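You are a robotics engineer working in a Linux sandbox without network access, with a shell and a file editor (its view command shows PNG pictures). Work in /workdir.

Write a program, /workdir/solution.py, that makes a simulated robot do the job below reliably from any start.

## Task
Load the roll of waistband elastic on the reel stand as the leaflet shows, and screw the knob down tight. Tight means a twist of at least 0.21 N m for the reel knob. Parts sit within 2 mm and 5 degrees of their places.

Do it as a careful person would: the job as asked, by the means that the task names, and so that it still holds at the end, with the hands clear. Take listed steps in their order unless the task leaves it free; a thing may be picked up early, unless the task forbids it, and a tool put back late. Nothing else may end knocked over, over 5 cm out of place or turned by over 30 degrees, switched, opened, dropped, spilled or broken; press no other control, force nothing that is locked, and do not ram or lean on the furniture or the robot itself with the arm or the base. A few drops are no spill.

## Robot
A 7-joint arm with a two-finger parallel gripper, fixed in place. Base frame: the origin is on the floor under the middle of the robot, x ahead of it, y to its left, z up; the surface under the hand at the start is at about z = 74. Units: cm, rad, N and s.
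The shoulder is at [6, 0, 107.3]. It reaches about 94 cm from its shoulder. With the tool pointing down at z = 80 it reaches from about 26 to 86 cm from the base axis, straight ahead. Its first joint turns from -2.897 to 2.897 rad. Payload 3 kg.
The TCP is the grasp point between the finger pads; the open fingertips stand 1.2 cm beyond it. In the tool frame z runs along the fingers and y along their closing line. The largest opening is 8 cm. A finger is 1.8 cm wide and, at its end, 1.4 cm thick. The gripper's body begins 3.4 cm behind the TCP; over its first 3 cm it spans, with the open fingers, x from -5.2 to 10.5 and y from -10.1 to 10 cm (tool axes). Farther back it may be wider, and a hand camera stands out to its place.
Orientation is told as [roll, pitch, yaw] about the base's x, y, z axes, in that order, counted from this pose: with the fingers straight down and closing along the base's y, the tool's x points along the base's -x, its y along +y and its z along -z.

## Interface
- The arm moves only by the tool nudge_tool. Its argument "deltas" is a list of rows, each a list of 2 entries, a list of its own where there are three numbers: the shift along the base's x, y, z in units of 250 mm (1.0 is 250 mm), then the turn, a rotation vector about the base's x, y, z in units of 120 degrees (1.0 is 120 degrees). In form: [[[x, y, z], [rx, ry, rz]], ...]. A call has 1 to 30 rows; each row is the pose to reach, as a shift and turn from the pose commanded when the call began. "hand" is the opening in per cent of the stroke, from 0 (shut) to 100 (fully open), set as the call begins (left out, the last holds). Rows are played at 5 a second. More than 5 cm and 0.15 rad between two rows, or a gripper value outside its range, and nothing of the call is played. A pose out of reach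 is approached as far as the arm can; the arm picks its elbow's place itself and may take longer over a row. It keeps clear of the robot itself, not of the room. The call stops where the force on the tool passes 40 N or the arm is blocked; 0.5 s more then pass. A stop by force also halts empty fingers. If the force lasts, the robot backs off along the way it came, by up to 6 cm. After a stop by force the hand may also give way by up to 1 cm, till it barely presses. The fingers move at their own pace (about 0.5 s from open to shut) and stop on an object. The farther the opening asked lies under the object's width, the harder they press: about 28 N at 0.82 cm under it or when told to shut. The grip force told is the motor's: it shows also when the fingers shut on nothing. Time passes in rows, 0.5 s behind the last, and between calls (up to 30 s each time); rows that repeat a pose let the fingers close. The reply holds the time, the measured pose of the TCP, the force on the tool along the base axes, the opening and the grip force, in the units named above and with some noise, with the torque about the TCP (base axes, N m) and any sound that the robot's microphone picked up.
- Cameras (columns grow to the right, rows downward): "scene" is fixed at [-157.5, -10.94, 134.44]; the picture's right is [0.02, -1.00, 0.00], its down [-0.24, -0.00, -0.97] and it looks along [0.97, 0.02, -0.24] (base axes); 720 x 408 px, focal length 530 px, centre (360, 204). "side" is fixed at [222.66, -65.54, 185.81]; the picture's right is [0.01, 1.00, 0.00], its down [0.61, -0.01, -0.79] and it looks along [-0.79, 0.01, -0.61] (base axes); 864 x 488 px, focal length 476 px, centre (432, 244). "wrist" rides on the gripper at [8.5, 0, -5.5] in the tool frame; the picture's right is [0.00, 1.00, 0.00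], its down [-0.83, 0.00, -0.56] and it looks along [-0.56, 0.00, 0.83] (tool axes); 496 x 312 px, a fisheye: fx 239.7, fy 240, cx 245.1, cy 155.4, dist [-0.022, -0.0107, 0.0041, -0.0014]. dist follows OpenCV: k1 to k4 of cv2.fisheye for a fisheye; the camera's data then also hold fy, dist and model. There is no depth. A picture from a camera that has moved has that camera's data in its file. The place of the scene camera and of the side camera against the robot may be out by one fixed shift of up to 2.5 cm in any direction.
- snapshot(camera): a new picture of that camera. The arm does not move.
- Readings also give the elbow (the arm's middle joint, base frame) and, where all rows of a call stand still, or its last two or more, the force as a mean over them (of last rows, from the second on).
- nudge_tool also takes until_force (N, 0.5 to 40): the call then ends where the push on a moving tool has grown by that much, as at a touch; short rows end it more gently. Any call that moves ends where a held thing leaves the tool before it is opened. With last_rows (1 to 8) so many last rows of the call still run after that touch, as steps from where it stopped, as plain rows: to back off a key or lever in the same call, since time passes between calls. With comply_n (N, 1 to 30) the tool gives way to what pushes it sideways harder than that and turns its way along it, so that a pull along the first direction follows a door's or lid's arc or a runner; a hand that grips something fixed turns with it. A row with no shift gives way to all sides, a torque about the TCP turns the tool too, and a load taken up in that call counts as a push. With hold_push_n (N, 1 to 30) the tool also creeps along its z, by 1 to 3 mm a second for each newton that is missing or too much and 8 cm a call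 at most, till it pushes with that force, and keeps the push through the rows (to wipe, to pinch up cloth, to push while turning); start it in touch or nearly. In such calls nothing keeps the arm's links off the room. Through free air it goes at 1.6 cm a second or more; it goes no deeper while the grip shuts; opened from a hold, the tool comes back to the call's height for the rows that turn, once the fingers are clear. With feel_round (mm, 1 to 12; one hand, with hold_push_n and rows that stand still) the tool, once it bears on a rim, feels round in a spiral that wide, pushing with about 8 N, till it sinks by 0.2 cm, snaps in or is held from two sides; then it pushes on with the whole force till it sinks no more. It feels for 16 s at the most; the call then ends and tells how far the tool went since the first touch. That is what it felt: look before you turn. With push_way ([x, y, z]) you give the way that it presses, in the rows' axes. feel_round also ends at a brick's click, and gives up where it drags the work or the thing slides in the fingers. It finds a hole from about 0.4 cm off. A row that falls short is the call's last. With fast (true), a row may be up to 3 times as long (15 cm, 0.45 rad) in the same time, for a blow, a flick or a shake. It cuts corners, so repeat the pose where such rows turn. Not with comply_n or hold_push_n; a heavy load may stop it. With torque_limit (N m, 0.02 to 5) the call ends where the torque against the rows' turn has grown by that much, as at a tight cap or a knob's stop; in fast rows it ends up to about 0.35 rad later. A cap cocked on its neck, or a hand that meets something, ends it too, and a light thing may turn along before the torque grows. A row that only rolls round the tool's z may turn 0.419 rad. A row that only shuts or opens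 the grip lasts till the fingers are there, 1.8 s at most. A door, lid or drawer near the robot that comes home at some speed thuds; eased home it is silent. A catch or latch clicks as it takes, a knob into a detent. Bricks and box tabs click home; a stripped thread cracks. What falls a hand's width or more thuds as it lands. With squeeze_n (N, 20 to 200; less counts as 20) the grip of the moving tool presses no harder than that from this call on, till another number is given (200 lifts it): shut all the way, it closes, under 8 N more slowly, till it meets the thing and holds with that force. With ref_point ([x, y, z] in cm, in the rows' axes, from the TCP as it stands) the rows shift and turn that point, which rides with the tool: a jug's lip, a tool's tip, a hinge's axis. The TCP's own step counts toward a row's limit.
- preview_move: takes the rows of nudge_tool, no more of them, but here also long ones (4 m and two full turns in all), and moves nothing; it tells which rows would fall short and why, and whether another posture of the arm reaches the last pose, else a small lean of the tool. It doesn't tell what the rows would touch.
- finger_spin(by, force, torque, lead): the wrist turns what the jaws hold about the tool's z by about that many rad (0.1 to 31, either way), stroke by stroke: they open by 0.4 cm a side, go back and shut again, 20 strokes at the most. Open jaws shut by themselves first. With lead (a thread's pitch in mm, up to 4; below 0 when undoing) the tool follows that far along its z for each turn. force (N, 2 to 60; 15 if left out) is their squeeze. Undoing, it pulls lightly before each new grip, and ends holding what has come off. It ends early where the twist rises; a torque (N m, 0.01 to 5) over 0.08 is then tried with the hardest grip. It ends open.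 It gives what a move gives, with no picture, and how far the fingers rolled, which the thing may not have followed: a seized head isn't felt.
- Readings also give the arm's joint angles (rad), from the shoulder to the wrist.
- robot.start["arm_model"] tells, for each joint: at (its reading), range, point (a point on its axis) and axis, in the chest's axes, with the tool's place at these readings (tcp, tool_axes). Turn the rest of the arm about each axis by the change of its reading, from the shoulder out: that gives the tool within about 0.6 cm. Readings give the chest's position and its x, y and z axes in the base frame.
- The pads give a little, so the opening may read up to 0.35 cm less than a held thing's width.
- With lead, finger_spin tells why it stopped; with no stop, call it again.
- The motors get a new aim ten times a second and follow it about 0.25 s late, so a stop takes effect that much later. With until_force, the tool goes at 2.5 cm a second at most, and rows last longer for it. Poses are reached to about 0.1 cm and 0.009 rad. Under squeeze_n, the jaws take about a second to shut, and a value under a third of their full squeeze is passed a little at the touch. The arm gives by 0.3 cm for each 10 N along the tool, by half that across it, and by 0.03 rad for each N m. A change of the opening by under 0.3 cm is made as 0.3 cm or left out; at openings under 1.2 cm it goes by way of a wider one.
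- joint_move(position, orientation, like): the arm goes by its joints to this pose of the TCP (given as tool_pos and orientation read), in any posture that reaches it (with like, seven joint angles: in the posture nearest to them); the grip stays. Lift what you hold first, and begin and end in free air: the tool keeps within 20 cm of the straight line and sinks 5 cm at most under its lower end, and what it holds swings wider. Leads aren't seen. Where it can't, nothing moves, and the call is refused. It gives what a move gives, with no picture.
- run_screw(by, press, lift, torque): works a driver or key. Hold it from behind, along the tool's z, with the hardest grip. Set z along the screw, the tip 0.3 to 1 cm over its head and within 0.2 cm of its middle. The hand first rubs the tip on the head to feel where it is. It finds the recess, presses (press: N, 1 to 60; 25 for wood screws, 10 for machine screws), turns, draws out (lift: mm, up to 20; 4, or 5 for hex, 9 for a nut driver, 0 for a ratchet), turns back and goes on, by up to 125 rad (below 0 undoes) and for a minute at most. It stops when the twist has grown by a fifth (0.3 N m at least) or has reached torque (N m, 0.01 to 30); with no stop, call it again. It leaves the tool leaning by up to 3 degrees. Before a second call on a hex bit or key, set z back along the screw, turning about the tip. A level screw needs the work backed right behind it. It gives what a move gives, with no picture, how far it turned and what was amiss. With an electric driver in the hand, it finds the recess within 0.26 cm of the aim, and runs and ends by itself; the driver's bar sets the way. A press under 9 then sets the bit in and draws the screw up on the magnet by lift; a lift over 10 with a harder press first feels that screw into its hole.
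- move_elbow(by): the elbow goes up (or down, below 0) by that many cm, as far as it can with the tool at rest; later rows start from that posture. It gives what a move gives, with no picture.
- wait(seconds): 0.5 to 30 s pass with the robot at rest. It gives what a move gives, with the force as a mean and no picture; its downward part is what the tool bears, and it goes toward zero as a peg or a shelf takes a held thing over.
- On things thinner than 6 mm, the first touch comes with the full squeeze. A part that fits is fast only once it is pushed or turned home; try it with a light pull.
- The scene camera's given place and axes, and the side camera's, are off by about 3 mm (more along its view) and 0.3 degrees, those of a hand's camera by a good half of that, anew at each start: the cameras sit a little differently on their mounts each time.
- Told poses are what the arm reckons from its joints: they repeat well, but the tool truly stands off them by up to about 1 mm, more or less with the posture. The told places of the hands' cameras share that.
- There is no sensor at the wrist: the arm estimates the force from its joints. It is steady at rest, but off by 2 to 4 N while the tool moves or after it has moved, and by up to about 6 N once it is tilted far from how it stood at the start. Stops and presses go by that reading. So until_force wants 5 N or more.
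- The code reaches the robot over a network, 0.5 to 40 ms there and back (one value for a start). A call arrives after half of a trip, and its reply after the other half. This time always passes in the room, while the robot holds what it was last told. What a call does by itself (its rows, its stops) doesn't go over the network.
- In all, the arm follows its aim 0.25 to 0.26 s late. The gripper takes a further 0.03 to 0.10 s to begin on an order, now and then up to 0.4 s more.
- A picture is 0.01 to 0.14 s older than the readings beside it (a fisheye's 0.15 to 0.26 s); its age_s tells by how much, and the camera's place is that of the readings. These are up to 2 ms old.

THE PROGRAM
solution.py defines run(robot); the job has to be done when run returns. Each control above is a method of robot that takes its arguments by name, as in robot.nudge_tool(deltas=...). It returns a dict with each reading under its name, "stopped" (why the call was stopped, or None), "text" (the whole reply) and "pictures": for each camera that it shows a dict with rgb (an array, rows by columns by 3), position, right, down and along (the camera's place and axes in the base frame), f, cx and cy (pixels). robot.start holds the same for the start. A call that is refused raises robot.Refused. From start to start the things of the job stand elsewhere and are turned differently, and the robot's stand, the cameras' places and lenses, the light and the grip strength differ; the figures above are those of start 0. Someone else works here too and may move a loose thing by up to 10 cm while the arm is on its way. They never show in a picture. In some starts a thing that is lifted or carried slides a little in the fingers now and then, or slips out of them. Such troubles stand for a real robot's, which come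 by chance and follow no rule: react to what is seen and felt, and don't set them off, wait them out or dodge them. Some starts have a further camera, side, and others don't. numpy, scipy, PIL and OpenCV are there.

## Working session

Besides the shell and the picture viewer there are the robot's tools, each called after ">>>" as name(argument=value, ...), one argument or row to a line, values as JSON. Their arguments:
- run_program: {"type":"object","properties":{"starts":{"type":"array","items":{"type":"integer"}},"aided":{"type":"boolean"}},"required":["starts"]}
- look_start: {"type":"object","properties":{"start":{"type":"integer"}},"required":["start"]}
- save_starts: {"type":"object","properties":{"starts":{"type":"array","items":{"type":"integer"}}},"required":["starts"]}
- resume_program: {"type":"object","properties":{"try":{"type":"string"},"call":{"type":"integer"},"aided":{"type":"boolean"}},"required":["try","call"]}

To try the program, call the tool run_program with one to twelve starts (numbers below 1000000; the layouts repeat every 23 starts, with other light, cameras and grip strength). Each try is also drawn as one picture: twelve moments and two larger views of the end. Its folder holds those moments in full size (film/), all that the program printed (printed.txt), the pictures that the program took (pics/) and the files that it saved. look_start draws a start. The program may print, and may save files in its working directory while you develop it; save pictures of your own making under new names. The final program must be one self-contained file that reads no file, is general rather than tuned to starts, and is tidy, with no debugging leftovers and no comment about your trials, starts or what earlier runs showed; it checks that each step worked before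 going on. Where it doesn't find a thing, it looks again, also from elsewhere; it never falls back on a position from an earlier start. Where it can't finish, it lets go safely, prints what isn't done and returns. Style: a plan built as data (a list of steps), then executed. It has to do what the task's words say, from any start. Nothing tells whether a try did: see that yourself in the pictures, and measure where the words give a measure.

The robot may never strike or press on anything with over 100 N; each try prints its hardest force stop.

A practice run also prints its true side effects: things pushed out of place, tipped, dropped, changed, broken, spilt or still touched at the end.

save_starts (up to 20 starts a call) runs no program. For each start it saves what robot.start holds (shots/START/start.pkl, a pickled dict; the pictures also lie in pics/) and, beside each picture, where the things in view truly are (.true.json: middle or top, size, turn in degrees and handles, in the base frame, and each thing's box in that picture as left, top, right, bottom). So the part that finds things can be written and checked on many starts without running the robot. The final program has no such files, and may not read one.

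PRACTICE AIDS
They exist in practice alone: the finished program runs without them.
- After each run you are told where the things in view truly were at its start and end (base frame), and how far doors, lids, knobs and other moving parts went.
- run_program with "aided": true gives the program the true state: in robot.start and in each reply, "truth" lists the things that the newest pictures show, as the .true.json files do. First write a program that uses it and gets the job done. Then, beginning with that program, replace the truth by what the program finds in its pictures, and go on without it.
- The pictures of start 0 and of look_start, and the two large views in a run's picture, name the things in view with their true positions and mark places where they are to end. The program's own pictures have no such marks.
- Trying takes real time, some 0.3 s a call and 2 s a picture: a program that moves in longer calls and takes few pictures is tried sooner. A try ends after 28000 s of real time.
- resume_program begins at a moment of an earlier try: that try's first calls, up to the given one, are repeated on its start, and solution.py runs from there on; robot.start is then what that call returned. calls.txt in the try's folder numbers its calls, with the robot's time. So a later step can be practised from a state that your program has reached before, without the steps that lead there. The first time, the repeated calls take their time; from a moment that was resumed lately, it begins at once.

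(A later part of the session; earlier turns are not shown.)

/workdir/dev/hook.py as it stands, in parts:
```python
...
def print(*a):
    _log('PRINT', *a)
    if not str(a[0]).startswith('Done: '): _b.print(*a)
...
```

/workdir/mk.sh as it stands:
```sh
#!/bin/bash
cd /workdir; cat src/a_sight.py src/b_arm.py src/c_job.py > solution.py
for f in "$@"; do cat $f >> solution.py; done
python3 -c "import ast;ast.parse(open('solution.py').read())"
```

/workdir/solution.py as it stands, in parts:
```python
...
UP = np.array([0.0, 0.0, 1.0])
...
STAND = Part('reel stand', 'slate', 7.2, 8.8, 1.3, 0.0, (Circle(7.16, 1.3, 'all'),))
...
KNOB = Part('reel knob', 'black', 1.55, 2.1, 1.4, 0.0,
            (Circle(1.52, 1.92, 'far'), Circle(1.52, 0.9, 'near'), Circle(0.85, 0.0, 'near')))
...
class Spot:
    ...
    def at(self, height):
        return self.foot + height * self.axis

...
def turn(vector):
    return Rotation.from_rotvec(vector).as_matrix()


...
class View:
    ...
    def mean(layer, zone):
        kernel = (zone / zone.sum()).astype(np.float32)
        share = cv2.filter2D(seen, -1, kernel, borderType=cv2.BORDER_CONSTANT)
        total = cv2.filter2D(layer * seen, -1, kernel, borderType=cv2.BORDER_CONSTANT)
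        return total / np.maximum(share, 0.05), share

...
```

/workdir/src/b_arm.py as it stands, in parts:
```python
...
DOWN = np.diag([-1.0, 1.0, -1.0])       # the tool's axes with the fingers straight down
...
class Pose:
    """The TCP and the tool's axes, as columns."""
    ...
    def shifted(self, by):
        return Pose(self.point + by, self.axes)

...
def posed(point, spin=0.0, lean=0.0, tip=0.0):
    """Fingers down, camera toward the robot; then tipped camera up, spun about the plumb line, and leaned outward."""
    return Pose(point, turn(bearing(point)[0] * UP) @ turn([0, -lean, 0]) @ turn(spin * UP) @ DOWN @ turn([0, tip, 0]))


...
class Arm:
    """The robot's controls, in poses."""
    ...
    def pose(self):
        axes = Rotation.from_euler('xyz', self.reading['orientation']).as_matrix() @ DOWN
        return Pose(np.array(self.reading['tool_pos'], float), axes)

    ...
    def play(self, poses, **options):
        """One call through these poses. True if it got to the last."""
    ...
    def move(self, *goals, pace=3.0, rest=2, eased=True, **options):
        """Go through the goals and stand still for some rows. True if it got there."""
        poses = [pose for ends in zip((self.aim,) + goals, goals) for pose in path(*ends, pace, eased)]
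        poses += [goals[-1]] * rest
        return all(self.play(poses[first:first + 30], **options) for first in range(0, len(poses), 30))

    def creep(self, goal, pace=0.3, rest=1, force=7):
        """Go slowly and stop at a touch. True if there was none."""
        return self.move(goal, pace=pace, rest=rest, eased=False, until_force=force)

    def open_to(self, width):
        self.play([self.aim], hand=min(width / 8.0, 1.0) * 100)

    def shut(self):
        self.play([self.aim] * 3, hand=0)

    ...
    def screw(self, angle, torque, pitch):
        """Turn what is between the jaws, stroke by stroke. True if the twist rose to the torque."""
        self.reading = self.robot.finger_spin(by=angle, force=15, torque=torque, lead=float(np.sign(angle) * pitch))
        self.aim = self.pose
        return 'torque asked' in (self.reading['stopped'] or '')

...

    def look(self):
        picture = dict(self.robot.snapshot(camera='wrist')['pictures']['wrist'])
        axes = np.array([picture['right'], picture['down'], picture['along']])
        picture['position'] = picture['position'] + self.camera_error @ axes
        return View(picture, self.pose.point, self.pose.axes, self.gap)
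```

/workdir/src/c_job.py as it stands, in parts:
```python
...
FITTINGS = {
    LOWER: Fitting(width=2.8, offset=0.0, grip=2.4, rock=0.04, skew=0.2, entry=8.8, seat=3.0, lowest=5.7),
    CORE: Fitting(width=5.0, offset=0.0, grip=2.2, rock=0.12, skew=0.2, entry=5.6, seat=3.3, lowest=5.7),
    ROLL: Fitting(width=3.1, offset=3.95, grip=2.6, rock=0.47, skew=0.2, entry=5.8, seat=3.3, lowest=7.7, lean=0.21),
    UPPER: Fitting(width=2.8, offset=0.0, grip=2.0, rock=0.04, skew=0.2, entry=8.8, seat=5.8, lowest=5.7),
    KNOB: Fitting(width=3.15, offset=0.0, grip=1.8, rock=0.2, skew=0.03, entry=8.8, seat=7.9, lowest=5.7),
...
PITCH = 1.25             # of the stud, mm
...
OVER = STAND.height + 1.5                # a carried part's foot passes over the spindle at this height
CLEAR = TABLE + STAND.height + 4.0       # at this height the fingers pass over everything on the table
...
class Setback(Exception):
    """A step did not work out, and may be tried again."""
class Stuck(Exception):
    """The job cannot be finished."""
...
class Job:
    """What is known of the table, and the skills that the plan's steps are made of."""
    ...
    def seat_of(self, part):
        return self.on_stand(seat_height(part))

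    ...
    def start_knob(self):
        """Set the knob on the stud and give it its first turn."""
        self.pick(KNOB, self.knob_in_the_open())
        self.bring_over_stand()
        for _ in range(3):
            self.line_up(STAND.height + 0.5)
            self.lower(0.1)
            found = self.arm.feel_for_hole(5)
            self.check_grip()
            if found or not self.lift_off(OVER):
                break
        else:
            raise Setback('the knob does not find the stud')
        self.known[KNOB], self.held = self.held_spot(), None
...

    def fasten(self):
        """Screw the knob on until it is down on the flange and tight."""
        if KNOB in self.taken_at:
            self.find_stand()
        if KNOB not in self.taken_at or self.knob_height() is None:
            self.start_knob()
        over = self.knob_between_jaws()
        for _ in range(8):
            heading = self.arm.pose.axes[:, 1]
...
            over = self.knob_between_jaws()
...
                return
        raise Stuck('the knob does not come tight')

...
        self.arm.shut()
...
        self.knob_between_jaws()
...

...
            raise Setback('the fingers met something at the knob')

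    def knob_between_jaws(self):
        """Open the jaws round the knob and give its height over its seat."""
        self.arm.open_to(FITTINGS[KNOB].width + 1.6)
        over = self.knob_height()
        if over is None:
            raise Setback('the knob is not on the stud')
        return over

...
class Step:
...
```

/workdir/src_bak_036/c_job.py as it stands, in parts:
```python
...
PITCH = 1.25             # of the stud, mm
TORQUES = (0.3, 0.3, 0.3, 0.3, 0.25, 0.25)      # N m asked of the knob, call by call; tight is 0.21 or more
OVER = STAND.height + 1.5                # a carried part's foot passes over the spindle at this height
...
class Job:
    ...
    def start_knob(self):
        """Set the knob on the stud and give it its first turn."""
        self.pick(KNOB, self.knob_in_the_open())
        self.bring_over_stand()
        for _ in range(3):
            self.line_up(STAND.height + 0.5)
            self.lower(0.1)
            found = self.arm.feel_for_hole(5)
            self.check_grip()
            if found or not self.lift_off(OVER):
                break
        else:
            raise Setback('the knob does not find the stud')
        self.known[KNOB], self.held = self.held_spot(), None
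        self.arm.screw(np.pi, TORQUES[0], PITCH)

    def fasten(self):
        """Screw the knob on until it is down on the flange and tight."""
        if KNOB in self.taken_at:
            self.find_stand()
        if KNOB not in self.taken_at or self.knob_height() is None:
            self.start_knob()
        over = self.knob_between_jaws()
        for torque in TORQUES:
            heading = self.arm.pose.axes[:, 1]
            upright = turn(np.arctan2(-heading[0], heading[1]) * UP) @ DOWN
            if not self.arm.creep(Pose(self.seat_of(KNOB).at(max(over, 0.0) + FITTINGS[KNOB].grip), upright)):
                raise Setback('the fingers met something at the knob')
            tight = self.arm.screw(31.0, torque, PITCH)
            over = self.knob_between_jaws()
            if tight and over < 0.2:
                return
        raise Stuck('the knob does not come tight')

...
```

```bash
cd /workdir && rm -rf src_bak_036 && cp -r src src_bak_036 && python3 - <<'E'
p='src/b_arm.py'; s=open(p).read()
old='''    def look(self):
        picture = dict('''
new='''    def roll(self, angle):
        """Roll the hand a little clockwise. Gives the torque against that, which scatters from move to move."""
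        self.play([Pose(self.aim.point, self.aim.axes @ turn(angle * UP))] * 2)
        return self.reading['torque'][2]

    def look(self):
        picture = dict('''
assert s.count(old)==1; open(p,'w').write(s.replace(old,new))

p='src/c_job.py'; s=open(p).read()
old=s[s.index('TORQUES = '):s.index('OVER = STAND')]
new='''SNUG, TIGHT, FIRM = 0.25, 0.28, 0.36      # N m: the knob has met the flange; is surely over 0.21; is what is aimed at
'''
s=s.replace(old,new)
s=s.replace('self.arm.screw(np.pi, TORQUES[0], PITCH)','self.arm.screw(np.pi, SNUG, PITCH)')
old=s[s.index('        for torque in TORQUES:'):s.index('    def knob_between_jaws')]
new='''        for _ in range(8):
            heading = self.arm.pose.axes[:, 1]
            self.straddle_knob(over, turn(np.arctan2(-heading[0], heading[1]) * UP) @ DOWN)
            snug = self.arm.screw(31.0, SNUG, PITCH)
            over = self.knob_between_jaws()
            twist = self.tighten() if snug and over < 0.2 else 0.0
            if twist > TIGHT:
                print(f'The knob takes a twist of {twist:.2f} N m.')
                return
        raise Stuck('the knob does not come tight')

    def tighten(self):
        """Turn the knob on in small steps with the hardest grip. Gives the mean twist of the last steps."""
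        self.straddle_knob(0.0, posed(self.known[STAND].foot, 0.4).axes)
        idle = np.mean([self.arm.roll(0.02) for _ in range(12)])
        self.arm.shut()
        twists = [self.arm.roll(0.02) - idle for _ in range(8)]
        while np.mean(twists[-8:]) < FIRM and len(twists) < 24:
            twists.append(self.arm.roll(0.02) - idle)
        self.knob_between_jaws()
        return np.mean(twists[-8:])

    def straddle_knob(self, over, axes):
        """Centre the open jaws on the knob, which stands this far over its seat."""
        if not self.arm.creep(Pose(self.seat_of(KNOB).at(max(over, 0.0) + FITTINGS[KNOB].grip), axes)):
            raise Setback('the fingers met something at the knob')

'''
s=s.replace(old,new); open(p,'w').write(s)
E
cat > dev/exp_check.py <<'E'


def _yaw(self):
    t = {x['name']: x['yaw'] for x in self.arm.robot.snapshot(camera='wrist')['truth']}
    return t['reel knob'] - t['reel stand'], t['reel stand']
_tighten = Job.tighten
def _tighten2(self):
    a = _yaw(self); r = _tighten(self); b = _yaw(self)
    print('tighten: twist %.2f knob went %.0f stand went %.0f' % (r, -((b[0] - a[0] + 180) % 360 - 180), b[1] - a[1]))
    return r
Job.tighten = _tighten2
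def _check(self):
    arm = self.arm; y0, s0 = _yaw(self)
    self.straddle_knob(0.0, posed(self.known[STAND].foot).axes)
    arm.shut(); arm.move(Pose(arm.aim.point, arm.aim.axes @ turn(-1.45 * UP)))
    A, M, marks = [], [], []
    for k in range(72):
        M.append(arm.roll(0.02)); A.append(-arm.reading['orientation'][2])
        if k % 12 == 11 or k == 0:
            y, s = _yaw(self); marks.append((k, -((y - y0 + 180) % 360 - 180), s - s0))
    marks = np.array(marks); M = np.array(M); K = np.interp(np.arange(72), marks[:, 0], marks[:, 1])
    fit = least_squares(lambda x: np.r_[x[0] + x[1] * np.maximum(K - x[2], 0) - M, 50 * (x[1] - 0.0095)], [-0.05, 0.0095, -35.0]).x
    print('check: knob %s stand %s M %s' % (marks[:, 1], marks[:, 2], np.round(M.reshape(-1, 8).mean(axis=1), 2)))
    print('check: free %.3f slope %.4f seat at %.1f -> left at %.3f' % (*fit, -fit[1] * fit[2]))
    self.knob_between_jaws()
PLAN = PLAN[:-1] + [Step('check', _check)] + PLAN[-1:]
E
awk 'length > 120 {print FILENAME": "FNR": "length}' src/*.py; ./mk.sh dev/hook.py dev/exp_check.py; grep -n "TORQUES" solution.py; sed -n '/    def fasten/,/# ---- ending/p' src/c_job.py
```

```text
    def fasten(self):
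        """Screw the knob on until it is down on the flange and tight."""
        if KNOB in self.taken_at:
            self.find_stand()
        if KNOB not in self.taken_at or self.knob_height() is None:
            self.start_knob()
        over = self.knob_between_jaws()
        for _ in range(8):
            heading = self.arm.pose.axes[:, 1]
            self.straddle_knob(over, turn(np.arctan2(-heading[0], heading[1]) * UP) @ DOWN)
            snug = self.arm.screw(31.0, SNUG, PITCH)
            over = self.knob_between_jaws()
            twist = self.tighten() if snug and over < 0.2 else 0.0
            if twist > TIGHT:
                print(f'The knob takes a twist of {twist:.2f} N m.')
                return
        raise Stuck('the knob does not come tight')

    def tighten(self):
        """Turn the knob on in small steps with the hardest grip. Gives the mean twist of the last steps."""
        self.straddle_knob(0.0, posed(self.known[STAND].foot, 0.4).axes)
        idle = np.mean([self.arm.roll(0.02) for _ in range(12)])
        self.arm.shut()
        twists = [self.arm.roll(0.02) - idle for _ in range(8)]
        while np.mean(twists[-8:]) < FIRM and len(twists) < 24:
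            twists.append(self.arm.roll(0.02) - idle)
        self.knob_between_jaws()
        return np.mean(twists[-8:])

    def straddle_knob(self, over, axes):
        """Centre the open jaws on the knob, which stands this far over its seat."""
        if not self.arm.creep(Pose(self.seat_of(KNOB).at(max(over, 0.0) + FITTINGS[KNOB].grip), axes)):
            raise Setback('the fingers met something at the knob')

    def knob_between_jaws(self):
        """Open the jaws round the knob and give its height over its seat."""
        self.arm.open_to(FITTINGS[KNOB].width + 1.6)
        over = self.knob_height()
        if over is None:
            raise Setback('the knob is not on the stud')
        return over

    # ---- ending
```

>>> run_program(
  starts=[2026,2042,2041,2025,2034,2037],
  aided=true,
)

```text
start 2026: the program ran to its end; ended at 466 s after 254 calls; force stops 0; side effects: none; picture: runs/045_start2026/film.png
truly, at the start (base frame, cm): reel stand middle [63.9, -25.1, 78.4], turned -94.0 degrees; lower flange middle [59.5, -4.5, 76.1], turned -90.0 degrees; reel core middle [58.5, -41.0, 76.0], turned -90.0 degrees; elastic roll middle [73.0, -54.1, 75.9], turned 166.0 degrees; upper flange middle [75.5, -4.5, 75.8], turned -90.0 degrees; reel knob middle [60.4, -48.5, 75.8], turned 8.0 degrees
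truly, at the end (base frame, cm): reel stand middle [64.0, -25.1, 78.4], turned -94.0 degrees; lower flange middle [64.0, -25.2, 78.3], turned -109.0 degrees; reel core middle [64.0, -25.1, 78.5], turned -77.0 degrees; elastic roll middle [64.0, -25.1, 78.5], turned -179.0 degrees; upper flange middle [64.0, -25.1, 80.8], turned -111.0 degrees; reel knob middle [64.0, -25.1, 82.9], turned -7.0 degrees; flange board middle [67.5, -4.5, 74.4], turned -90.0 degrees; elastic board middle [66.0, -44.5, 74.4], turned -90.0 degrees; leaflet middle [94.5, -24.5, 87.3], turned -90.0 degrees
tighten: twist 0.29 knob went 18 stand went 0
The knob takes a twist of 0.29 N m.
check: knob [-82. -69. -55. -41. -28. -15.  -1.] stand [0. 0. 0. 0. 0. 0. 0.] M [-0.04  0.02 -0.02 -0.02 -0.03  0.12  0.18  0.23  0.3 ]
check: free -0.020 slope 0.0089 seat at -43.3 -> left at 0.387

start 2042: the program ran to its end; ended at 485 s after 254 calls; force stops 0; side effects: none; picture: runs/045_start2042/film.png
truly, at the start (base frame, cm): reel stand middle [64.6, -34.5, 78.4], turned 149.0 degrees; lower flange middle [51.0, -7.4, 76.1], turned 122.0 degrees; reel core middle [53.5, -51.0, 76.0], turned -90.0 degrees; elastic roll middle [63.9, -61.5, 76.0], turned 176.0 degrees; upper flange middle [70.1, -6.0, 75.8], turned 2.0 degrees; reel knob middle [53.5, -59.0, 75.8], turned -90.0 degrees; flange board middle [61.6, -14.1, 74.4], turned -88.0 degrees
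truly, at the end (base frame, cm): reel stand middle [64.6, -34.5, 78.4], turned 149.0 degrees; lower flange middle [64.6, -34.5, 78.3], turned 100.0 degrees; reel core middle [64.6, -34.5, 78.5], turned -81.0 degrees; elastic roll middle [64.7, -34.6, 78.5], turned -169.0 degrees; upper flange middle [64.6, -34.5, 80.8], turned -24.0 degrees; reel knob middle [64.6, -34.5, 82.9], turned -104.0 degrees; flange board middle [61.6, -14.1, 74.4], turned -88.0 degrees; elastic board middle [61.0, -54.5, 74.4], turned -90.0 degrees; leaflet middle [89.5, -34.5, 87.3], turned -90.0 degrees
tighten: twist 0.37 knob went 19 stand went 0
The knob takes a twist of 0.37 N m.
check: knob [-82. -70. -56. -43. -35. -23. -10.] stand [0. 0. 0. 0. 0. 0. 0.] M [-0.14 -0.07 -0.13 -0.13 -0.04  0.06  0.12  0.34  0.28]
check: free -0.118 slope 0.0118 seat at -51.7 -> left at 0.612

start 2041: the program ran to its end; ended at 481 s after 237 calls; force stops 0; side effects: none; picture: runs/045_start2041/film.png
truly, at the start (base frame, cm): reel stand middle [61.3, -29.7, 78.4], turned -150.0 degrees; lower flange middle [51.3, -3.6, 76.1], turned -167.0 degrees; reel core middle [53.5, -46.0, 76.0], turned -90.0 degrees; elastic roll middle [65.5, -54.6, 76.0], turned -78.0 degrees; upper flange middle [70.5, -9.5, 75.8], turned -90.0 degrees; reel knob middle [53.5, -54.0, 75.8], turned -90.0 degrees; elastic board middle [61.0, -49.5, 74.4], turned -90.0 degrees
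truly, at the end (base frame, cm): reel stand middle [61.2, -29.7, 78.4], turned -150.0 degrees; lower flange middle [61.2, -29.7, 78.3], turned 168.0 degrees; reel core middle [61.1, -29.7, 78.5], turned -76.0 degrees; elastic roll middle [61.2, -29.7, 78.5], turned -65.0 degrees; upper flange middle [61.2, -29.7, 80.8], turned -111.0 degrees; reel knob middle [61.2, -29.7, 82.9], turned -101.0 degrees; flange board middle [62.5, -9.5, 74.4], turned -90.0 degrees; elastic board middle [61.0, -49.5, 74.4], turned -90.0 degrees; leaflet middle [89.5, -29.5, 87.3], turned -90.0 degrees
tighten: twist 0.37 knob went 17 stand went 0
The knob takes a twist of 0.37 N m.
check: knob [-80. -67. -53. -39. -26. -12.   1.] stand [0. 0. 0. 0. 0. 0. 0.] M [0.09 0.1  0.12 0.19 0.17 0.16 0.19 0.29 0.36]
check: free 0.138 slope 0.0095 seat at -26.5 -> left at 0.252

start 2025: the program crashed; ended at 357 s after 124 calls; force stops 0; side effects: none; picture: runs/045_start2025/film.png
truly, at the start (base frame, cm): reel stand middle [24.4, 69.8, 78.4], turned 0.0 degrees; lower flange middle [-2.5, 60.8, 76.1], turned 42.0 degrees; reel core middle [39.3, 67.0, 76.0], turned 121.0 degrees; elastic roll middle [41.2, 80.5, 76.0], turned 25.0 degrees; upper flange middle [4.5, 80.5, 75.8], turned 0.0 degrees; reel knob middle [47.6, 65.9, 75.8], turned -177.0 degrees; flange board middle [4.5, 72.5, 74.4], turned 0.0 degrees; pink gift box right side middle [3.8, 44.7, 58.3], turned to 0.0 degrees (shut 90.0, open 0.0)
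truly, at the end (base frame, cm): reel stand middle [24.4, 69.8, 78.4], turned 0.0 degrees; lower flange middle [24.4, 69.9, 78.3], turned 21.0 degrees; reel core middle [24.4, 69.8, 78.5], turned 132.0 degrees; elastic roll middle [24.4, 69.8, 78.5], turned 33.0 degrees; upper flange middle [24.4, 69.8, 80.8], turned -16.0 degrees; reel knob middle [24.4, 69.8, 82.9], turned -177.0 degrees; flange board middle [4.5, 72.5, 74.4], turned 0.0 degrees; elastic board middle [44.5, 71.0, 74.4], turned 0.0 degrees; leaflet middle [24.5, 99.5, 87.3], turned 0.0 degrees; pink gift box right side middle [3.8, 44.7, 58.3], turned to 0.0 degrees (shut 90.0, open 0.0)
truly, parts that move: pink gift box right side turns from 90 (shut) to 0 (open) degrees: 0 at the start, 0 to 0 on the way, 0 at the end
Traceback (most recent call last):
  File "solution.py", line 1321, in run
    try: _run(_Robot(robot))
         ~~~~^^^^^^^^^^^^^^^
  File "solution.py", line 1264, in run
    carry_out(job, step)
    ~~~~~~~~~^^^^^^^^^^^
  File "solution.py", line 1253, in carry_out
    return step.action(job, *step.arguments)
           ~~~~~~~~~~~^^^^^^^^^^^^^^^^^^^^^^
  File "solution.py", line 1158, in fasten
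    twist = self.tighten() if snug and over < 0.2 else 0.0
            ~~~~~~~~~~~~^^
  File "solution.py", line 1331, in _tighten2
    a = _yaw(self); r = _tighten(self); b = _yaw(self)
  File "solution.py", line 1327, in _yaw
    t = {x['name']: x['yaw'] for x in self.arm.robot.snapshot(camera='wrist')['truth']}
                    ~^^^^^^^
KeyError: 'yaw'

start 2034: the program ran to its end; ended at 511 s after 259 calls; force stops 0; side effects: none; picture: runs/045_start2034/film.png
truly, at the start (base frame, cm): reel stand middle [23.4, 74.8, 78.4], turned -10.0 degrees; lower flange middle [2.5, 61.8, 76.1], turned 145.0 degrees; reel core middle [38.6, 63.4, 76.0], turned 165.0 degrees; elastic roll middle [50.6, 74.5, 76.0], turned -27.0 degrees; upper flange middle [3.5, 80.5, 75.8], turned 1.0 degrees; reel knob middle [49.0, 63.5, 75.8], turned 0.0 degrees; flange board middle [3.6, 72.5, 74.4], turned 1.0 degrees
truly, at the end (base frame, cm): reel stand middle [23.5, 74.8, 78.4], turned -10.0 degrees; lower flange middle [23.5, 74.8, 78.3], turned 129.0 degrees; reel core middle [23.5, 74.8, 78.5], turned -176.0 degrees; elastic roll middle [23.6, 74.8, 78.5], turned -9.0 degrees; upper flange middle [23.5, 74.8, 80.8], turned -17.0 degrees; reel knob middle [23.5, 74.8, 82.9], turned 3.0 degrees; flange board middle [3.6, 72.5, 74.4], turned 1.0 degrees; elastic board middle [44.5, 71.0, 74.4], turned 0.0 degrees
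Trying again: the elastic roll is not in the jaws.
Trying again: the upper flange is not in the jaws.
tighten: twist 0.38 knob went 6 stand went 0
The knob takes a twist of 0.38 N m.
check: knob [-83. -74. -61. -48. -34. -22.  -9.] stand [0. 0. 0. 0. 0. 0. 0.] M [ 0.04  0.04  0.    0.05 -0.02  0.07  0.13  0.28  0.31]
check: free 0.023 slope 0.0098 seat at -43.3 -> left at 0.426

start 2037: the program ran to its end; ended at 478 s after 256 calls; force stops 0; side effects: none; picture: runs/045_start2037/film.png
truly, at the start (base frame, cm): reel stand middle [64.8, -40.4, 78.4], turned -168.0 degrees; lower flange middle [54.5, -19.5, 76.1], turned -90.0 degrees; reel core middle [53.8, -55.6, 76.0], turned -90.0 degrees; elastic roll middle [70.4, -61.1, 76.0], turned -58.0 degrees; upper flange middle [70.5, -19.5, 75.8], turned -90.0 degrees; reel knob middle [55.3, -63.7, 75.8], turned -53.0 degrees; flange board middle [62.5, -19.5, 74.4], turned -90.0 degrees
truly, at the end (base frame, cm): reel stand middle [64.7, -40.4, 78.4], turned -168.0 degrees; lower flange middle [64.8, -40.3, 78.3], turned -104.0 degrees; reel core middle [64.8, -40.4, 78.5], turned -79.0 degrees; elastic roll middle [64.8, -40.3, 78.5], turned -52.0 degrees; upper flange middle [64.8, -40.4, 80.8], turned -110.0 degrees; reel knob middle [64.7, -40.4, 82.9], turned -77.0 degrees; flange board middle [62.5, -19.5, 74.4], turned -90.0 degrees; elastic board middle [61.3, -59.2, 74.4], turned -90.0 degrees; leaflet middle [89.5, -39.5, 87.3], turned -90.0 degrees
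tighten: twist 0.39 knob went 9 stand went 0
The knob takes a twist of 0.39 N m.
check: knob [-63. -51. -37. -23. -10.   3.  16.] stand [0. 0. 0. 0. 0. 0. 0.] M [-0.09 -0.16 -0.13 -0.04  0.03 -0.01  0.11  0.18  0.28]
check: free -0.133 slope 0.0073 seat at -40.7 -> left at 0.296
```

```bash
cd /workdir && python3 - <<'E'
import re,glob,numpy as np
np.set_printoptions(precision=2,suppress=True,linewidth=200)
for f in sorted(glob.glob('runs/045_*/log.txt')):
    L=open(f).read().splitlines()
    R=[l for l in L if re.match(r'[\d.]+ roll<tighten',l)]
    if not R: continue
    M=np.array([float(re.search(r'Mz ([-\d.]+)',l).group(1)) for l in R])
    F=np.array([[float(x) for x in re.search(r" F \[([^\]]*)\]",l).group(1).split(',')] for l in R])
    G=np.array([float(re.search(r'gap ([-\d.]+)',l).group(1)) for l in R])
    C=[l for l in L if re.match(r'[\d.]+ roll<_check',l)]
    FC=np.array([[float(x) for x in re.search(r" F \[([^\]]*)\]",l).group(1).split(',')] for l in C])
    print(f[5:18],'idle %.3f sd %.3f'%(M[:12].mean(),M[:12].std()),'F idle',F[:12].mean(0),'F grip',F[12:].mean(0),'F check',FC[:30].mean(0))
    print('   net',M[12:]-M[:12].mean()); print('   gap',G[12:])
E
grep -n "finger_spin" runs/045_start2041/calls.txt runs/045_start2026/calls.txt | tail -9
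```

```text
045_start2026 idle -0.050 sd 0.048 F idle [ 1.68  0.33 -0.63] F grip [ 0.77  1.48 -0.05] F check [1.24 0.9  0.34]
   net [0.27 0.   0.34 0.25 0.29 0.32 0.25 0.44 0.35 0.33 0.35 0.33 0.29 0.29 0.23 0.43 0.58 0.28 0.35 0.16 0.21 0.27 0.13 0.3 ]
   gap [3.1 3.1 3.1 3.1 3.1 3.1 3.1 3.1 3.1 3.1 3.1 3.1 3.1 3.1 3.1 3.1 3.1 3.1 3.1 3.1 3.1 3.1 3.1 3.1]
045_start2034 idle 0.061 sd 0.044 F idle [-0.98 -1.26 -0.26] F grip [-0.84 -0.37  0.38] F check [ 1.57 -2.83  2.67]
   net [0.24 0.01 0.07 0.05 0.12 0.05 0.02 0.18 0.29 0.31 0.36 0.36 0.4  0.39 0.47 0.5 ]
   gap [3.11 3.1  3.09 3.08 3.07 3.07 3.05 3.05 3.05 3.04 3.04 3.04 3.04 3.04 3.04 3.04]
045_start2037 idle -0.210 sd 0.076 F idle [ 0.46 -0.03  0.97] F grip [-0.63 -1.36 -0.45] F check [ 0.86 -4.24  0.23]
   net [ 0.06  0.21  0.14  0.06 -0.06 -0.07  0.01 -0.08  0.03  0.24  0.19  0.39  0.18  0.45  0.47  0.4   0.51  0.28  0.41]
   gap [3.12 3.12 3.12 3.1  3.1  3.08 3.08 3.06 3.06 3.06 3.06 3.06 3.06 3.06 3.06 3.06 3.06 3.06 3.06]
045_start2041 idle 0.060 sd 0.080 F idle [-0.64  0.66  0.32] F grip [-0.74 -0.73  0.27] F check [-0.75 -2.85  0.39]
   net [0.26 0.31 0.08 0.34 0.08 0.41 0.44 0.22 0.28 0.12 0.46 0.39 0.35 0.45 0.46 0.46]
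   gap [3.12 3.12 3.12 3.12 3.12 3.12 3.12 3.12 3.12 3.12 3.12 3.12 3.12 3.12 3.12 3.12]
045_start2042 idle -0.196 sd 0.029 F idle [0.79 0.   0.84] F grip [0.57 0.29 0.31] F check [0.56 2.74 1.05]
   net [0.43 0.43 0.1  0.4  0.38 0.35 0.28 0.25 0.43 0.07 0.43 0.47 0.18 0.54 0.28 0.22 0.3  0.56]
   gap [3.04 3.04 3.04 3.04 3.04 3.04 3.04 3.04 3.04 3.04 3.04 3.04 3.04 3.04 3.04 3.04 3.04 3.04]
runs/045_start2041/calls.txt:100:100 212.2 s finger_spin
runs/045_start2041/calls.txt:104:104 278.8 s finger_spin
runs/045_start2041/calls.txt:108:108 343.6 s finger_spin
runs/045_start2041/calls.txt:112:112 368.9 s finger_spin
runs/045_start2026/calls.txt:109:109 195.9 s finger_spin
runs/045_start2026/calls.txt:113:113 260.6 s finger_spin
runs/045_start2026/calls.txt:117:117 324.0 s finger_spin
runs/045_start2026/calls.txt:121:121 348.6 s finger_spin
```

```bash
cd /workdir && cat > dev/exp_strip.py <<'E'


def run(robot):
    arm = Arm(robot); np.set_printoptions(precision=2, suppress=True, linewidth=250)
    def yaw():
        t = {x['name']: x.get('yaw') for x in robot.snapshot(camera='wrist')['truth']}
        return t['reel knob'], t['reel stand']
    arm.move(posed(arm.aim.point, 1.2))
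    idle = np.mean([arm.roll(0.02) for _ in range(10)])
    arm.shut(); arm.play([arm.aim.shifted(-0.3 * UP)] * 2); print('idle %.2f' % idle, yaw())
    for block in range(9):
        if arm.reading['force'][2] < 24: arm.reading = robot.nudge_tool(deltas=[[[0, 0, -0.01], [0, 0, 0]]] * 2)
        M = []
        for k in range(6):
            arm.reading = robot.nudge_tool(deltas=[[[0, 0, 0], [0, 0, -0.03 / 2.094]]] * 2); M.append(arm.reading['torque'][2] - idle)
            extra = [l for l in arm.reading['text'].splitlines() if 'sound' in l or 'crack' in l or 'hear' in l]
            if extra or arm.reading['stopped']: print('   ', extra, arm.reading['stopped'])
        print(block, np.array(M), 'mean %.2f' % np.mean(M), yaw(), 'Fz', arm.reading['force'][2], 'gap', arm.gap)
    arm.aim = arm.pose; arm.open_to(5); arm.move(arm.aim.shifted(6 * UP))
E
./mk.sh dev/exp_strip.py
```

```text
(no output)
```

>>> resume_program(
  try="045_start2041",
  call=114,
  aided=true,
)

```text
start 2041: the program ran to its end; ended at 442 s after 84 calls; force stops 0; side effects: none; picture: runs/046_start2041/film.png
truly, at the start (base frame, cm): reel stand middle [61.3, -29.7, 78.4], turned -150.0 degrees; lower flange middle [51.3, -3.6, 76.1], turned -167.0 degrees; reel core middle [53.5, -46.0, 76.0], turned -90.0 degrees; elastic roll middle [65.5, -54.6, 76.0], turned -78.0 degrees; upper flange middle [70.5, -9.5, 75.8], turned -90.0 degrees; reel knob middle [53.5, -54.0, 75.8], turned -90.0 degrees; elastic board middle [61.0, -49.5, 74.4], turned -90.0 degrees
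truly, at the end (base frame, cm): reel stand middle [61.2, -29.8, 78.4], turned -150.0 degrees; lower flange middle [61.2, -29.7, 78.3], turned 168.0 degrees; reel core middle [61.1, -29.7, 78.5], turned -77.0 degrees; elastic roll middle [61.2, -29.7, 78.5], turned -65.0 degrees; upper flange middle [61.1, -29.7, 80.8], turned -112.0 degrees; reel knob middle [61.2, -29.8, 82.9], turned -139.0 degrees; elastic board middle [61.0, -49.5, 74.4], turned -90.0 degrees; flange board middle [62.5, -9.5, 74.4], turned -90.0 degrees; leaflet middle [89.5, -29.5, 87.3], turned -90.0 degrees
idle 0.11 (-83.0, -150.0)
0 [0.22 0.04 0.13 0.17 0.29 0.41] mean 0.21 (-87.0, -150.0) Fz 11.3 gap 3.05
1 [0.39 0.29 0.35 0.39 0.36 0.41] mean 0.37 (-96.0, -150.0) Fz 14.6 gap 3.05
2 [0.47 0.38 0.56 0.11 0.29 0.23] mean 0.34 (-105.0, -150.0) Fz 21.1 gap 3.05
3 [0.39 0.32 0.48 0.45 0.34 0.38] mean 0.40 (-114.0, -150.0) Fz 24.2 gap 3.05
4 [0.43 0.61 0.59 0.57 0.7  0.51] mean 0.57 (-122.0, -150.0) Fz 22.3 gap 3.07
5 [0.46 0.41 0.73 0.61 0.59 0.73] mean 0.59 (-129.0, -150.0) Fz 27.4 gap 3.07
6 [0.74 0.63 0.62 0.77 0.48 0.51] mean 0.63 (-136.0, -150.0) Fz 26.6 gap 3.12
7 [0.64 0.7  0.42 0.69 0.76 0.53] mean 0.63 (-138.0, -150.0) Fz 25.5 gap 3.1
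8 [0.71 0.51 0.4  0.42 0.46 0.59] mean 0.52 (-139.0, -150.0) Fz 21.9 gap 3.05
```

>>> resume_program(
  try="035_start2026",
  call=114,
  aided=true,
)

```text
start 2026: the program ran to its end; ended at 402 s after 85 calls; force stops 0; side effects: none; picture: runs/047_start2026/film.png
truly, at the start (base frame, cm): reel stand middle [63.9, -25.1, 78.4], turned -94.0 degrees; lower flange middle [59.5, -4.5, 76.1], turned -90.0 degrees; reel core middle [58.5, -41.0, 76.0], turned -90.0 degrees; elastic roll middle [73.0, -54.1, 75.9], turned 166.0 degrees; upper flange middle [75.5, -4.5, 75.8], turned -90.0 degrees; reel knob middle [60.4, -48.5, 75.8], turned 8.0 degrees
truly, at the end (base frame, cm): reel stand middle [64.0, -25.1, 78.4], turned -94.0 degrees; lower flange middle [64.0, -25.1, 78.3], turned -109.0 degrees; upper flange middle [64.0, -25.2, 80.8], turned -111.0 degrees; reel knob middle [64.0, -25.1, 82.9], turned -42.0 degrees; elastic board middle [66.0, -44.5, 74.4], turned -90.0 degrees; flange board middle [67.5, -4.5, 74.4], turned -90.0 degrees; leaflet middle [94.5, -24.5, 87.3], turned -90.0 degrees
idle -0.02 (10.0, -94.0)
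0 [ 0.23  0.08 -0.08  0.11  0.17  0.13] mean 0.11 (8.0, -94.0) Fz 9.4 gap 3.02
1 [0.23 0.31 0.34 0.49 0.35 0.34] mean 0.34 (0.0, -94.0) Fz 14.1 gap 3.06
2 [0.47 0.41 0.41 0.38 0.42 0.43] mean 0.42 (-9.0, -94.0) Fz 17.0 gap 3.06
3 [0.41 0.48 0.49 0.46 0.66 0.62] mean 0.52 (-17.0, -94.0) Fz 21.3 gap 3.06
4 [0.51 0.6  0.68 0.67 0.68 0.7 ] mean 0.64 (-27.0, -94.0) Fz 25.2 gap 3.06
5 [0.6  0.71 0.73 0.7  0.61 0.58] mean 0.65 (-35.0, -94.0) Fz 25.1 gap 3.1
6 [0.46 0.5  0.5  0.46 0.36 0.38] mean 0.44 (-37.0, -94.0) Fz 23.0 gap 3.13
7 [0.59 0.36 0.34 0.28 0.42 0.31] mean 0.38 (-38.0, -94.0) Fz 27.4 gap 3.06
8 [0.46 0.73 0.57 0.73 0.76 0.78] mean 0.67 (-42.0, -94.0) Fz 26.8 gap 3.06
```

```bash
cd /workdir && python3 - <<'E'
p='src/c_job.py'; s=open(p).read()
old=s[s.index('SNUG, TIGHT, FIRM'):s.index('OVER = STAND')]
new='''SNUG = 0.25              # N m at which the strokes that run the knob down stop
TIGHT, FIRM = 0.3, 0.44  # N m of mean twist: enough to be sure of the 0.21 asked, and what is aimed at
'''
s=s.replace(old,new)
old=s[s.index("        twists = [self.arm.roll(0.02) - idle for _ in range(8)]"):s.index("    def straddle_knob")]
new='''        twists = [self.arm.roll(0.02) - idle for _ in range(11)]
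        for wanted in np.linspace(FIRM, TIGHT, 28):      # ask less as it goes on, or the stand would be turned along
            twists = twists[-11:] + [self.arm.roll(0.02) - idle]
            if np.mean(twists) > wanted:
                break
        self.knob_between_jaws()
        return np.mean(twists)

'''
s=s.replace(old,new); open(p,'w').write(s)
E
sed -i "s/x\['yaw'\]/x.get('yaw')/" dev/exp_check.py
python3 - <<'E'
p='/workdir/dev/exp_check.py'; s=open(p).read()
s=s.replace("arm.shut(); arm.move(Pose(arm.aim.point, arm.aim.axes @ turn(-1.45 * UP)))","arm.shut(); arm.move(Pose(arm.aim.point, arm.aim.axes @ turn(-1.6 * UP)))").replace("range(72)","range(80)").replace("np.arange(72)","np.arange(80)").replace("k % 12 == 11","k % 10 == 9")
open(p,'w').write(s)
E
awk 'length > 120 {print FILENAME": "FNR": "length}' src/*.py; ./mk.sh dev/hook.py dev/exp_check.py
```

```text
(no output)
```

>>> run_program(
  starts=[2026,2041,2025,2037,2028,2030],
  aided=true,
)

```text
start 2026: the program ran to its end; ended at 471 s after 265 calls; force stops 0; side effects: none; picture: runs/048_start2026/film.png
truly, at the start (base frame, cm): reel stand middle [63.9, -25.1, 78.4], turned -94.0 degrees; lower flange middle [59.5, -4.5, 76.1], turned -90.0 degrees; reel core middle [58.5, -41.0, 76.0], turned -90.0 degrees; elastic roll middle [73.0, -54.1, 75.9], turned 166.0 degrees; upper flange middle [75.5, -4.5, 75.8], turned -90.0 degrees; reel knob middle [60.4, -48.5, 75.8], turned 8.0 degrees
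truly, at the end (base frame, cm): reel stand middle [64.0, -25.2, 78.4], turned -96.0 degrees; lower flange middle [64.0, -25.2, 78.3], turned -111.0 degrees; reel core middle [64.0, -25.2, 78.5], turned -78.0 degrees; elastic roll middle [64.0, -25.2, 78.5], turned 178.0 degrees; upper flange middle [64.0, -25.2, 80.8], turned -113.0 degrees; reel knob middle [64.0, -25.2, 82.9], turned -35.0 degrees; flange board middle [67.5, -4.5, 74.4], turned -90.0 degrees; elastic board middle [66.0, -44.5, 74.4], turned -90.0 degrees; leaflet middle [94.5, -24.5, 87.3], turned -90.0 degrees
tighten: twist 0.38 knob went 10 stand went 0
The knob takes a twist of 0.38 N m.
check: knob [-77. -66. -55. -43. -32. -21. -10.  -0.  10.] stand [ 0.  0.  0.  0.  0.  0.  0.  0. -1.] M [-0.01  0.03 -0.03 -0.01 -0.01  0.15  0.24  0.37  0.39  0.52]
check: free -0.004 slope 0.0111 seat at -39.7 -> left at 0.439

start 2041: the program ran to its end; ended at 476 s after 251 calls; force stops 0; side effects: none; picture: runs/048_start2041/film.png
truly, at the start (base frame, cm): reel stand middle [61.3, -29.7, 78.4], turned -150.0 degrees; lower flange middle [51.3, -3.6, 76.1], turned -167.0 degrees; reel core middle [53.5, -46.0, 76.0], turned -90.0 degrees; elastic roll middle [65.5, -54.6, 76.0], turned -78.0 degrees; upper flange middle [70.5, -9.5, 75.8], turned -90.0 degrees; reel knob middle [53.5, -54.0, 75.8], turned -90.0 degrees; elastic board middle [61.0, -49.5, 74.4], turned -90.0 degrees
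truly, at the end (base frame, cm): reel stand middle [61.4, -29.7, 78.4], turned -151.0 degrees; lower flange middle [61.5, -29.7, 78.3], turned 165.0 degrees; reel core middle [61.6, -29.7, 78.5], turned -74.0 degrees; elastic roll middle [61.6, -29.7, 78.5], turned -65.0 degrees; upper flange middle [61.4, -29.7, 80.8], turned -112.0 degrees; reel knob middle [61.4, -29.7, 82.9], turned -131.0 degrees; flange board middle [62.5, -9.5, 74.4], turned -90.0 degrees; elastic board middle [61.0, -49.5, 74.4], turned -90.0 degrees; leaflet middle [89.5, -29.5, 87.3], turned -90.0 degrees
tighten: twist 0.43 knob went 12 stand went 0
The knob takes a twist of 0.43 N m.
check: knob [-82. -71. -59. -48. -36. -25. -14.  -5.   6.] stand [ 0.  0.  0.  0.  0.  0.  0. -1. -1.] M [0.18 0.07 0.13 0.12 0.15 0.34 0.25 0.55 0.46 0.51]
check: free 0.126 slope 0.0086 seat at -47.6 -> left at 0.410

start 2025: the program ran to its end; ended at 498 s after 285 calls; force stops 0; side effects: none; picture: runs/048_start2025/film.png
truly, at the start (base frame, cm): reel stand middle [24.4, 69.8, 78.4], turned 0.0 degrees; lower flange middle [-2.5, 60.8, 76.1], turned 42.0 degrees; reel core middle [39.3, 67.0, 76.0], turned 121.0 degrees; elastic roll middle [41.2, 80.5, 76.0], turned 25.0 degrees; upper flange middle [4.5, 80.5, 75.8], turned 0.0 degrees; reel knob middle [47.6, 65.9, 75.8], turned -177.0 degrees; flange board middle [4.5, 72.5, 74.4], turned 0.0 degrees; pink gift box right side middle [3.8, 44.7, 58.3], turned to 0.0 degrees (shut 90.0, open 0.0)
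truly, at the end (base frame, cm): reel stand middle [24.5, 69.8, 78.4], turned -2.0 degrees; lower flange middle [24.5, 69.9, 78.3], turned 16.0 degrees; reel core middle [24.4, 69.8, 78.5], turned 136.0 degrees; elastic roll middle [24.5, 69.9, 78.5], turned 31.0 degrees; upper flange middle [24.5, 69.8, 80.8], turned -19.0 degrees; reel knob middle [24.5, 69.8, 82.9], turned 152.0 degrees; flange board middle [4.5, 72.5, 74.4], turned 0.0 degrees; elastic board middle [44.5, 71.0, 74.4], turned 0.0 degrees
truly, parts that move: pink gift box right side turns from 90 (shut) to 0 (open) degrees: 0 at the start, 0 to 0 on the way, 0 at the end
Trying again: the reel core is no longer where it was.
tighten: twist 0.31 knob went 26 stand went -2
The knob takes a twist of 0.31 N m.
check: knob [-91. -80. -69. -58. -46. -36. -25. -14.  -3.] stand [0. 0. 0. 0. 0. 0. 0. 0. 0.] M [0.11 0.16 0.1  0.14 0.09 0.12 0.18 0.39 0.36 0.58]
check: free 0.120 slope 0.0121 seat at -41.0 -> left at 0.497

start 2037: the program ran to its end; ended at 478 s after 272 calls; force stops 0; side effects: none; picture: runs/048_start2037/film.png
truly, at the start (base frame, cm): reel stand middle [64.8, -40.4, 78.4], turned -168.0 degrees; lower flange middle [54.5, -19.5, 76.1], turned -90.0 degrees; reel core middle [53.8, -55.6, 76.0], turned -90.0 degrees; elastic roll middle [70.4, -61.1, 76.0], turned -58.0 degrees; upper flange middle [70.5, -19.5, 75.8], turned -90.0 degrees; reel knob middle [55.3, -63.7, 75.8], turned -53.0 degrees; flange board middle [62.5, -19.5, 74.4], turned -90.0 degrees
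truly, at the end (base frame, cm): reel stand middle [57.8, -36.8, 78.4], turned -167.0 degrees; lower flange middle [57.7, -36.8, 78.3], turned -105.0 degrees; reel core middle [57.8, -36.8, 78.5], turned -80.0 degrees; elastic roll middle [57.7, -36.8, 78.5], turned -51.0 degrees; upper flange middle [57.7, -36.9, 80.8], turned -111.0 degrees; reel knob middle [57.8, -36.8, 82.9], turned -75.0 degrees; flange board middle [62.5, -19.5, 74.4], turned -90.0 degrees; elastic board middle [61.3, -59.2, 74.4], turned -90.0 degrees; leaflet middle [89.5, -39.5, 87.3], turned -90.0 degrees
tighten: twist 0.41 knob went 11 stand went 0
The knob takes a twist of 0.41 N m.
check: knob [-78. -68. -56. -45. -34. -23. -12.  -2.   6.] stand [ 0.  0.  0.  0.  0.  0.  0. -1. -1.] M [-0.06 -0.05 -0.16 -0.16 -0.09 -0.01  0.02  0.15  0.14  0.31]
check: free -0.105 slope 0.0093 seat at -36.6 -> left at 0.340

start 2028: the program ran to its end; ended at 461 s after 255 calls; force stops 0; side effects: none; picture: runs/048_start2028/film.png
truly, at the start (base frame, cm): reel stand middle [63.4, -32.2, 78.4], turned -89.0 degrees; lower flange middle [50.9, -10.4, 76.1], turned -97.0 degrees; reel core middle [53.4, -47.9, 76.0], turned -92.0 degrees; elastic roll middle [70.1, -60.4, 76.0], turned -30.0 degrees; upper flange middle [69.4, -6.6, 75.8], turned -88.0 degrees; reel knob middle [53.6, -57.7, 75.8], turned -89.0 degrees; flange board middle [61.6, -14.2, 74.4], turned -88.0 degrees
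truly, at the end (base frame, cm): reel stand middle [63.3, -32.1, 78.4], turned -90.0 degrees; lower flange middle [63.3, -32.1, 78.3], turned -114.0 degrees; reel core middle [63.3, -32.1, 78.5], turned -79.0 degrees; elastic roll middle [63.3, -32.1, 78.5], turned -17.0 degrees; upper flange middle [63.3, -32.1, 80.8], turned -114.0 degrees; reel knob middle [63.3, -32.1, 82.9], turned -105.0 degrees; flange board middle [61.6, -14.2, 74.4], turned -88.0 degrees; elastic board middle [61.0, -53.0, 74.4], turned -89.0 degrees; leaflet middle [89.5, -34.5, 87.3], turned -90.0 degrees
tighten: twist 0.41 knob went 17 stand went -1
The knob takes a twist of 0.41 N m.
check: knob [-91. -81. -70. -59. -48. -40. -29. -19.  -9.] stand [0. 0. 0. 0. 0. 0. 0. 0. 0.] M [ 0.   -0.   -0.    0.02 -0.01  0.12  0.07  0.22  0.27  0.3 ]
check: free 0.002 slope 0.0081 seat at -52.0 -> left at 0.422

start 2030: the program ran to its end; ended at 479 s after 266 calls; force stops 0; side effects: none; picture: runs/048_start2030/film.png
truly, at the start (base frame, cm): reel stand middle [30.0, 67.7, 78.4], turned -11.0 degrees; lower flange middle [9.5, 59.5, 76.1], turned 0.0 degrees; reel core middle [46.0, 59.7, 76.0], turned -49.0 degrees; elastic roll middle [57.0, 71.6, 76.0], turned 168.0 degrees; upper flange middle [9.5, 75.5, 75.8], turned 0.0 degrees; reel knob middle [54.0, 58.5, 75.8], turned 0.0 degrees
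truly, at the end (base frame, cm): reel stand middle [30.0, 67.6, 78.4], turned -12.0 degrees; lower flange middle [30.0, 67.6, 78.3], turned -17.0 degrees; reel core middle [29.9, 67.6, 78.5], turned -37.0 degrees; elastic roll middle [29.9, 67.6, 78.5], turned -178.0 degrees; upper flange middle [30.0, 67.6, 80.8], turned -20.0 degrees; reel knob middle [30.0, 67.6, 82.9], turned -26.0 degrees; flange board middle [9.5, 67.5, 74.4], turned 0.0 degrees; elastic board middle [49.5, 66.0, 74.4], turned 0.0 degrees
tighten: twist 0.37 knob went 14 stand went 0
The knob takes a twist of 0.37 N m.
check: knob [-78. -68. -56. -45. -34. -23. -13.  -3.   3.] stand [ 0.  0.  0.  0.  0.  0. -1. -1. -1.] M [-0.13 -0.   -0.09 -0.05  0.03  0.18  0.21  0.36  0.43  0.4 ]
check: free -0.074 slope 0.0102 seat at -50.6 -> left at 0.516
```

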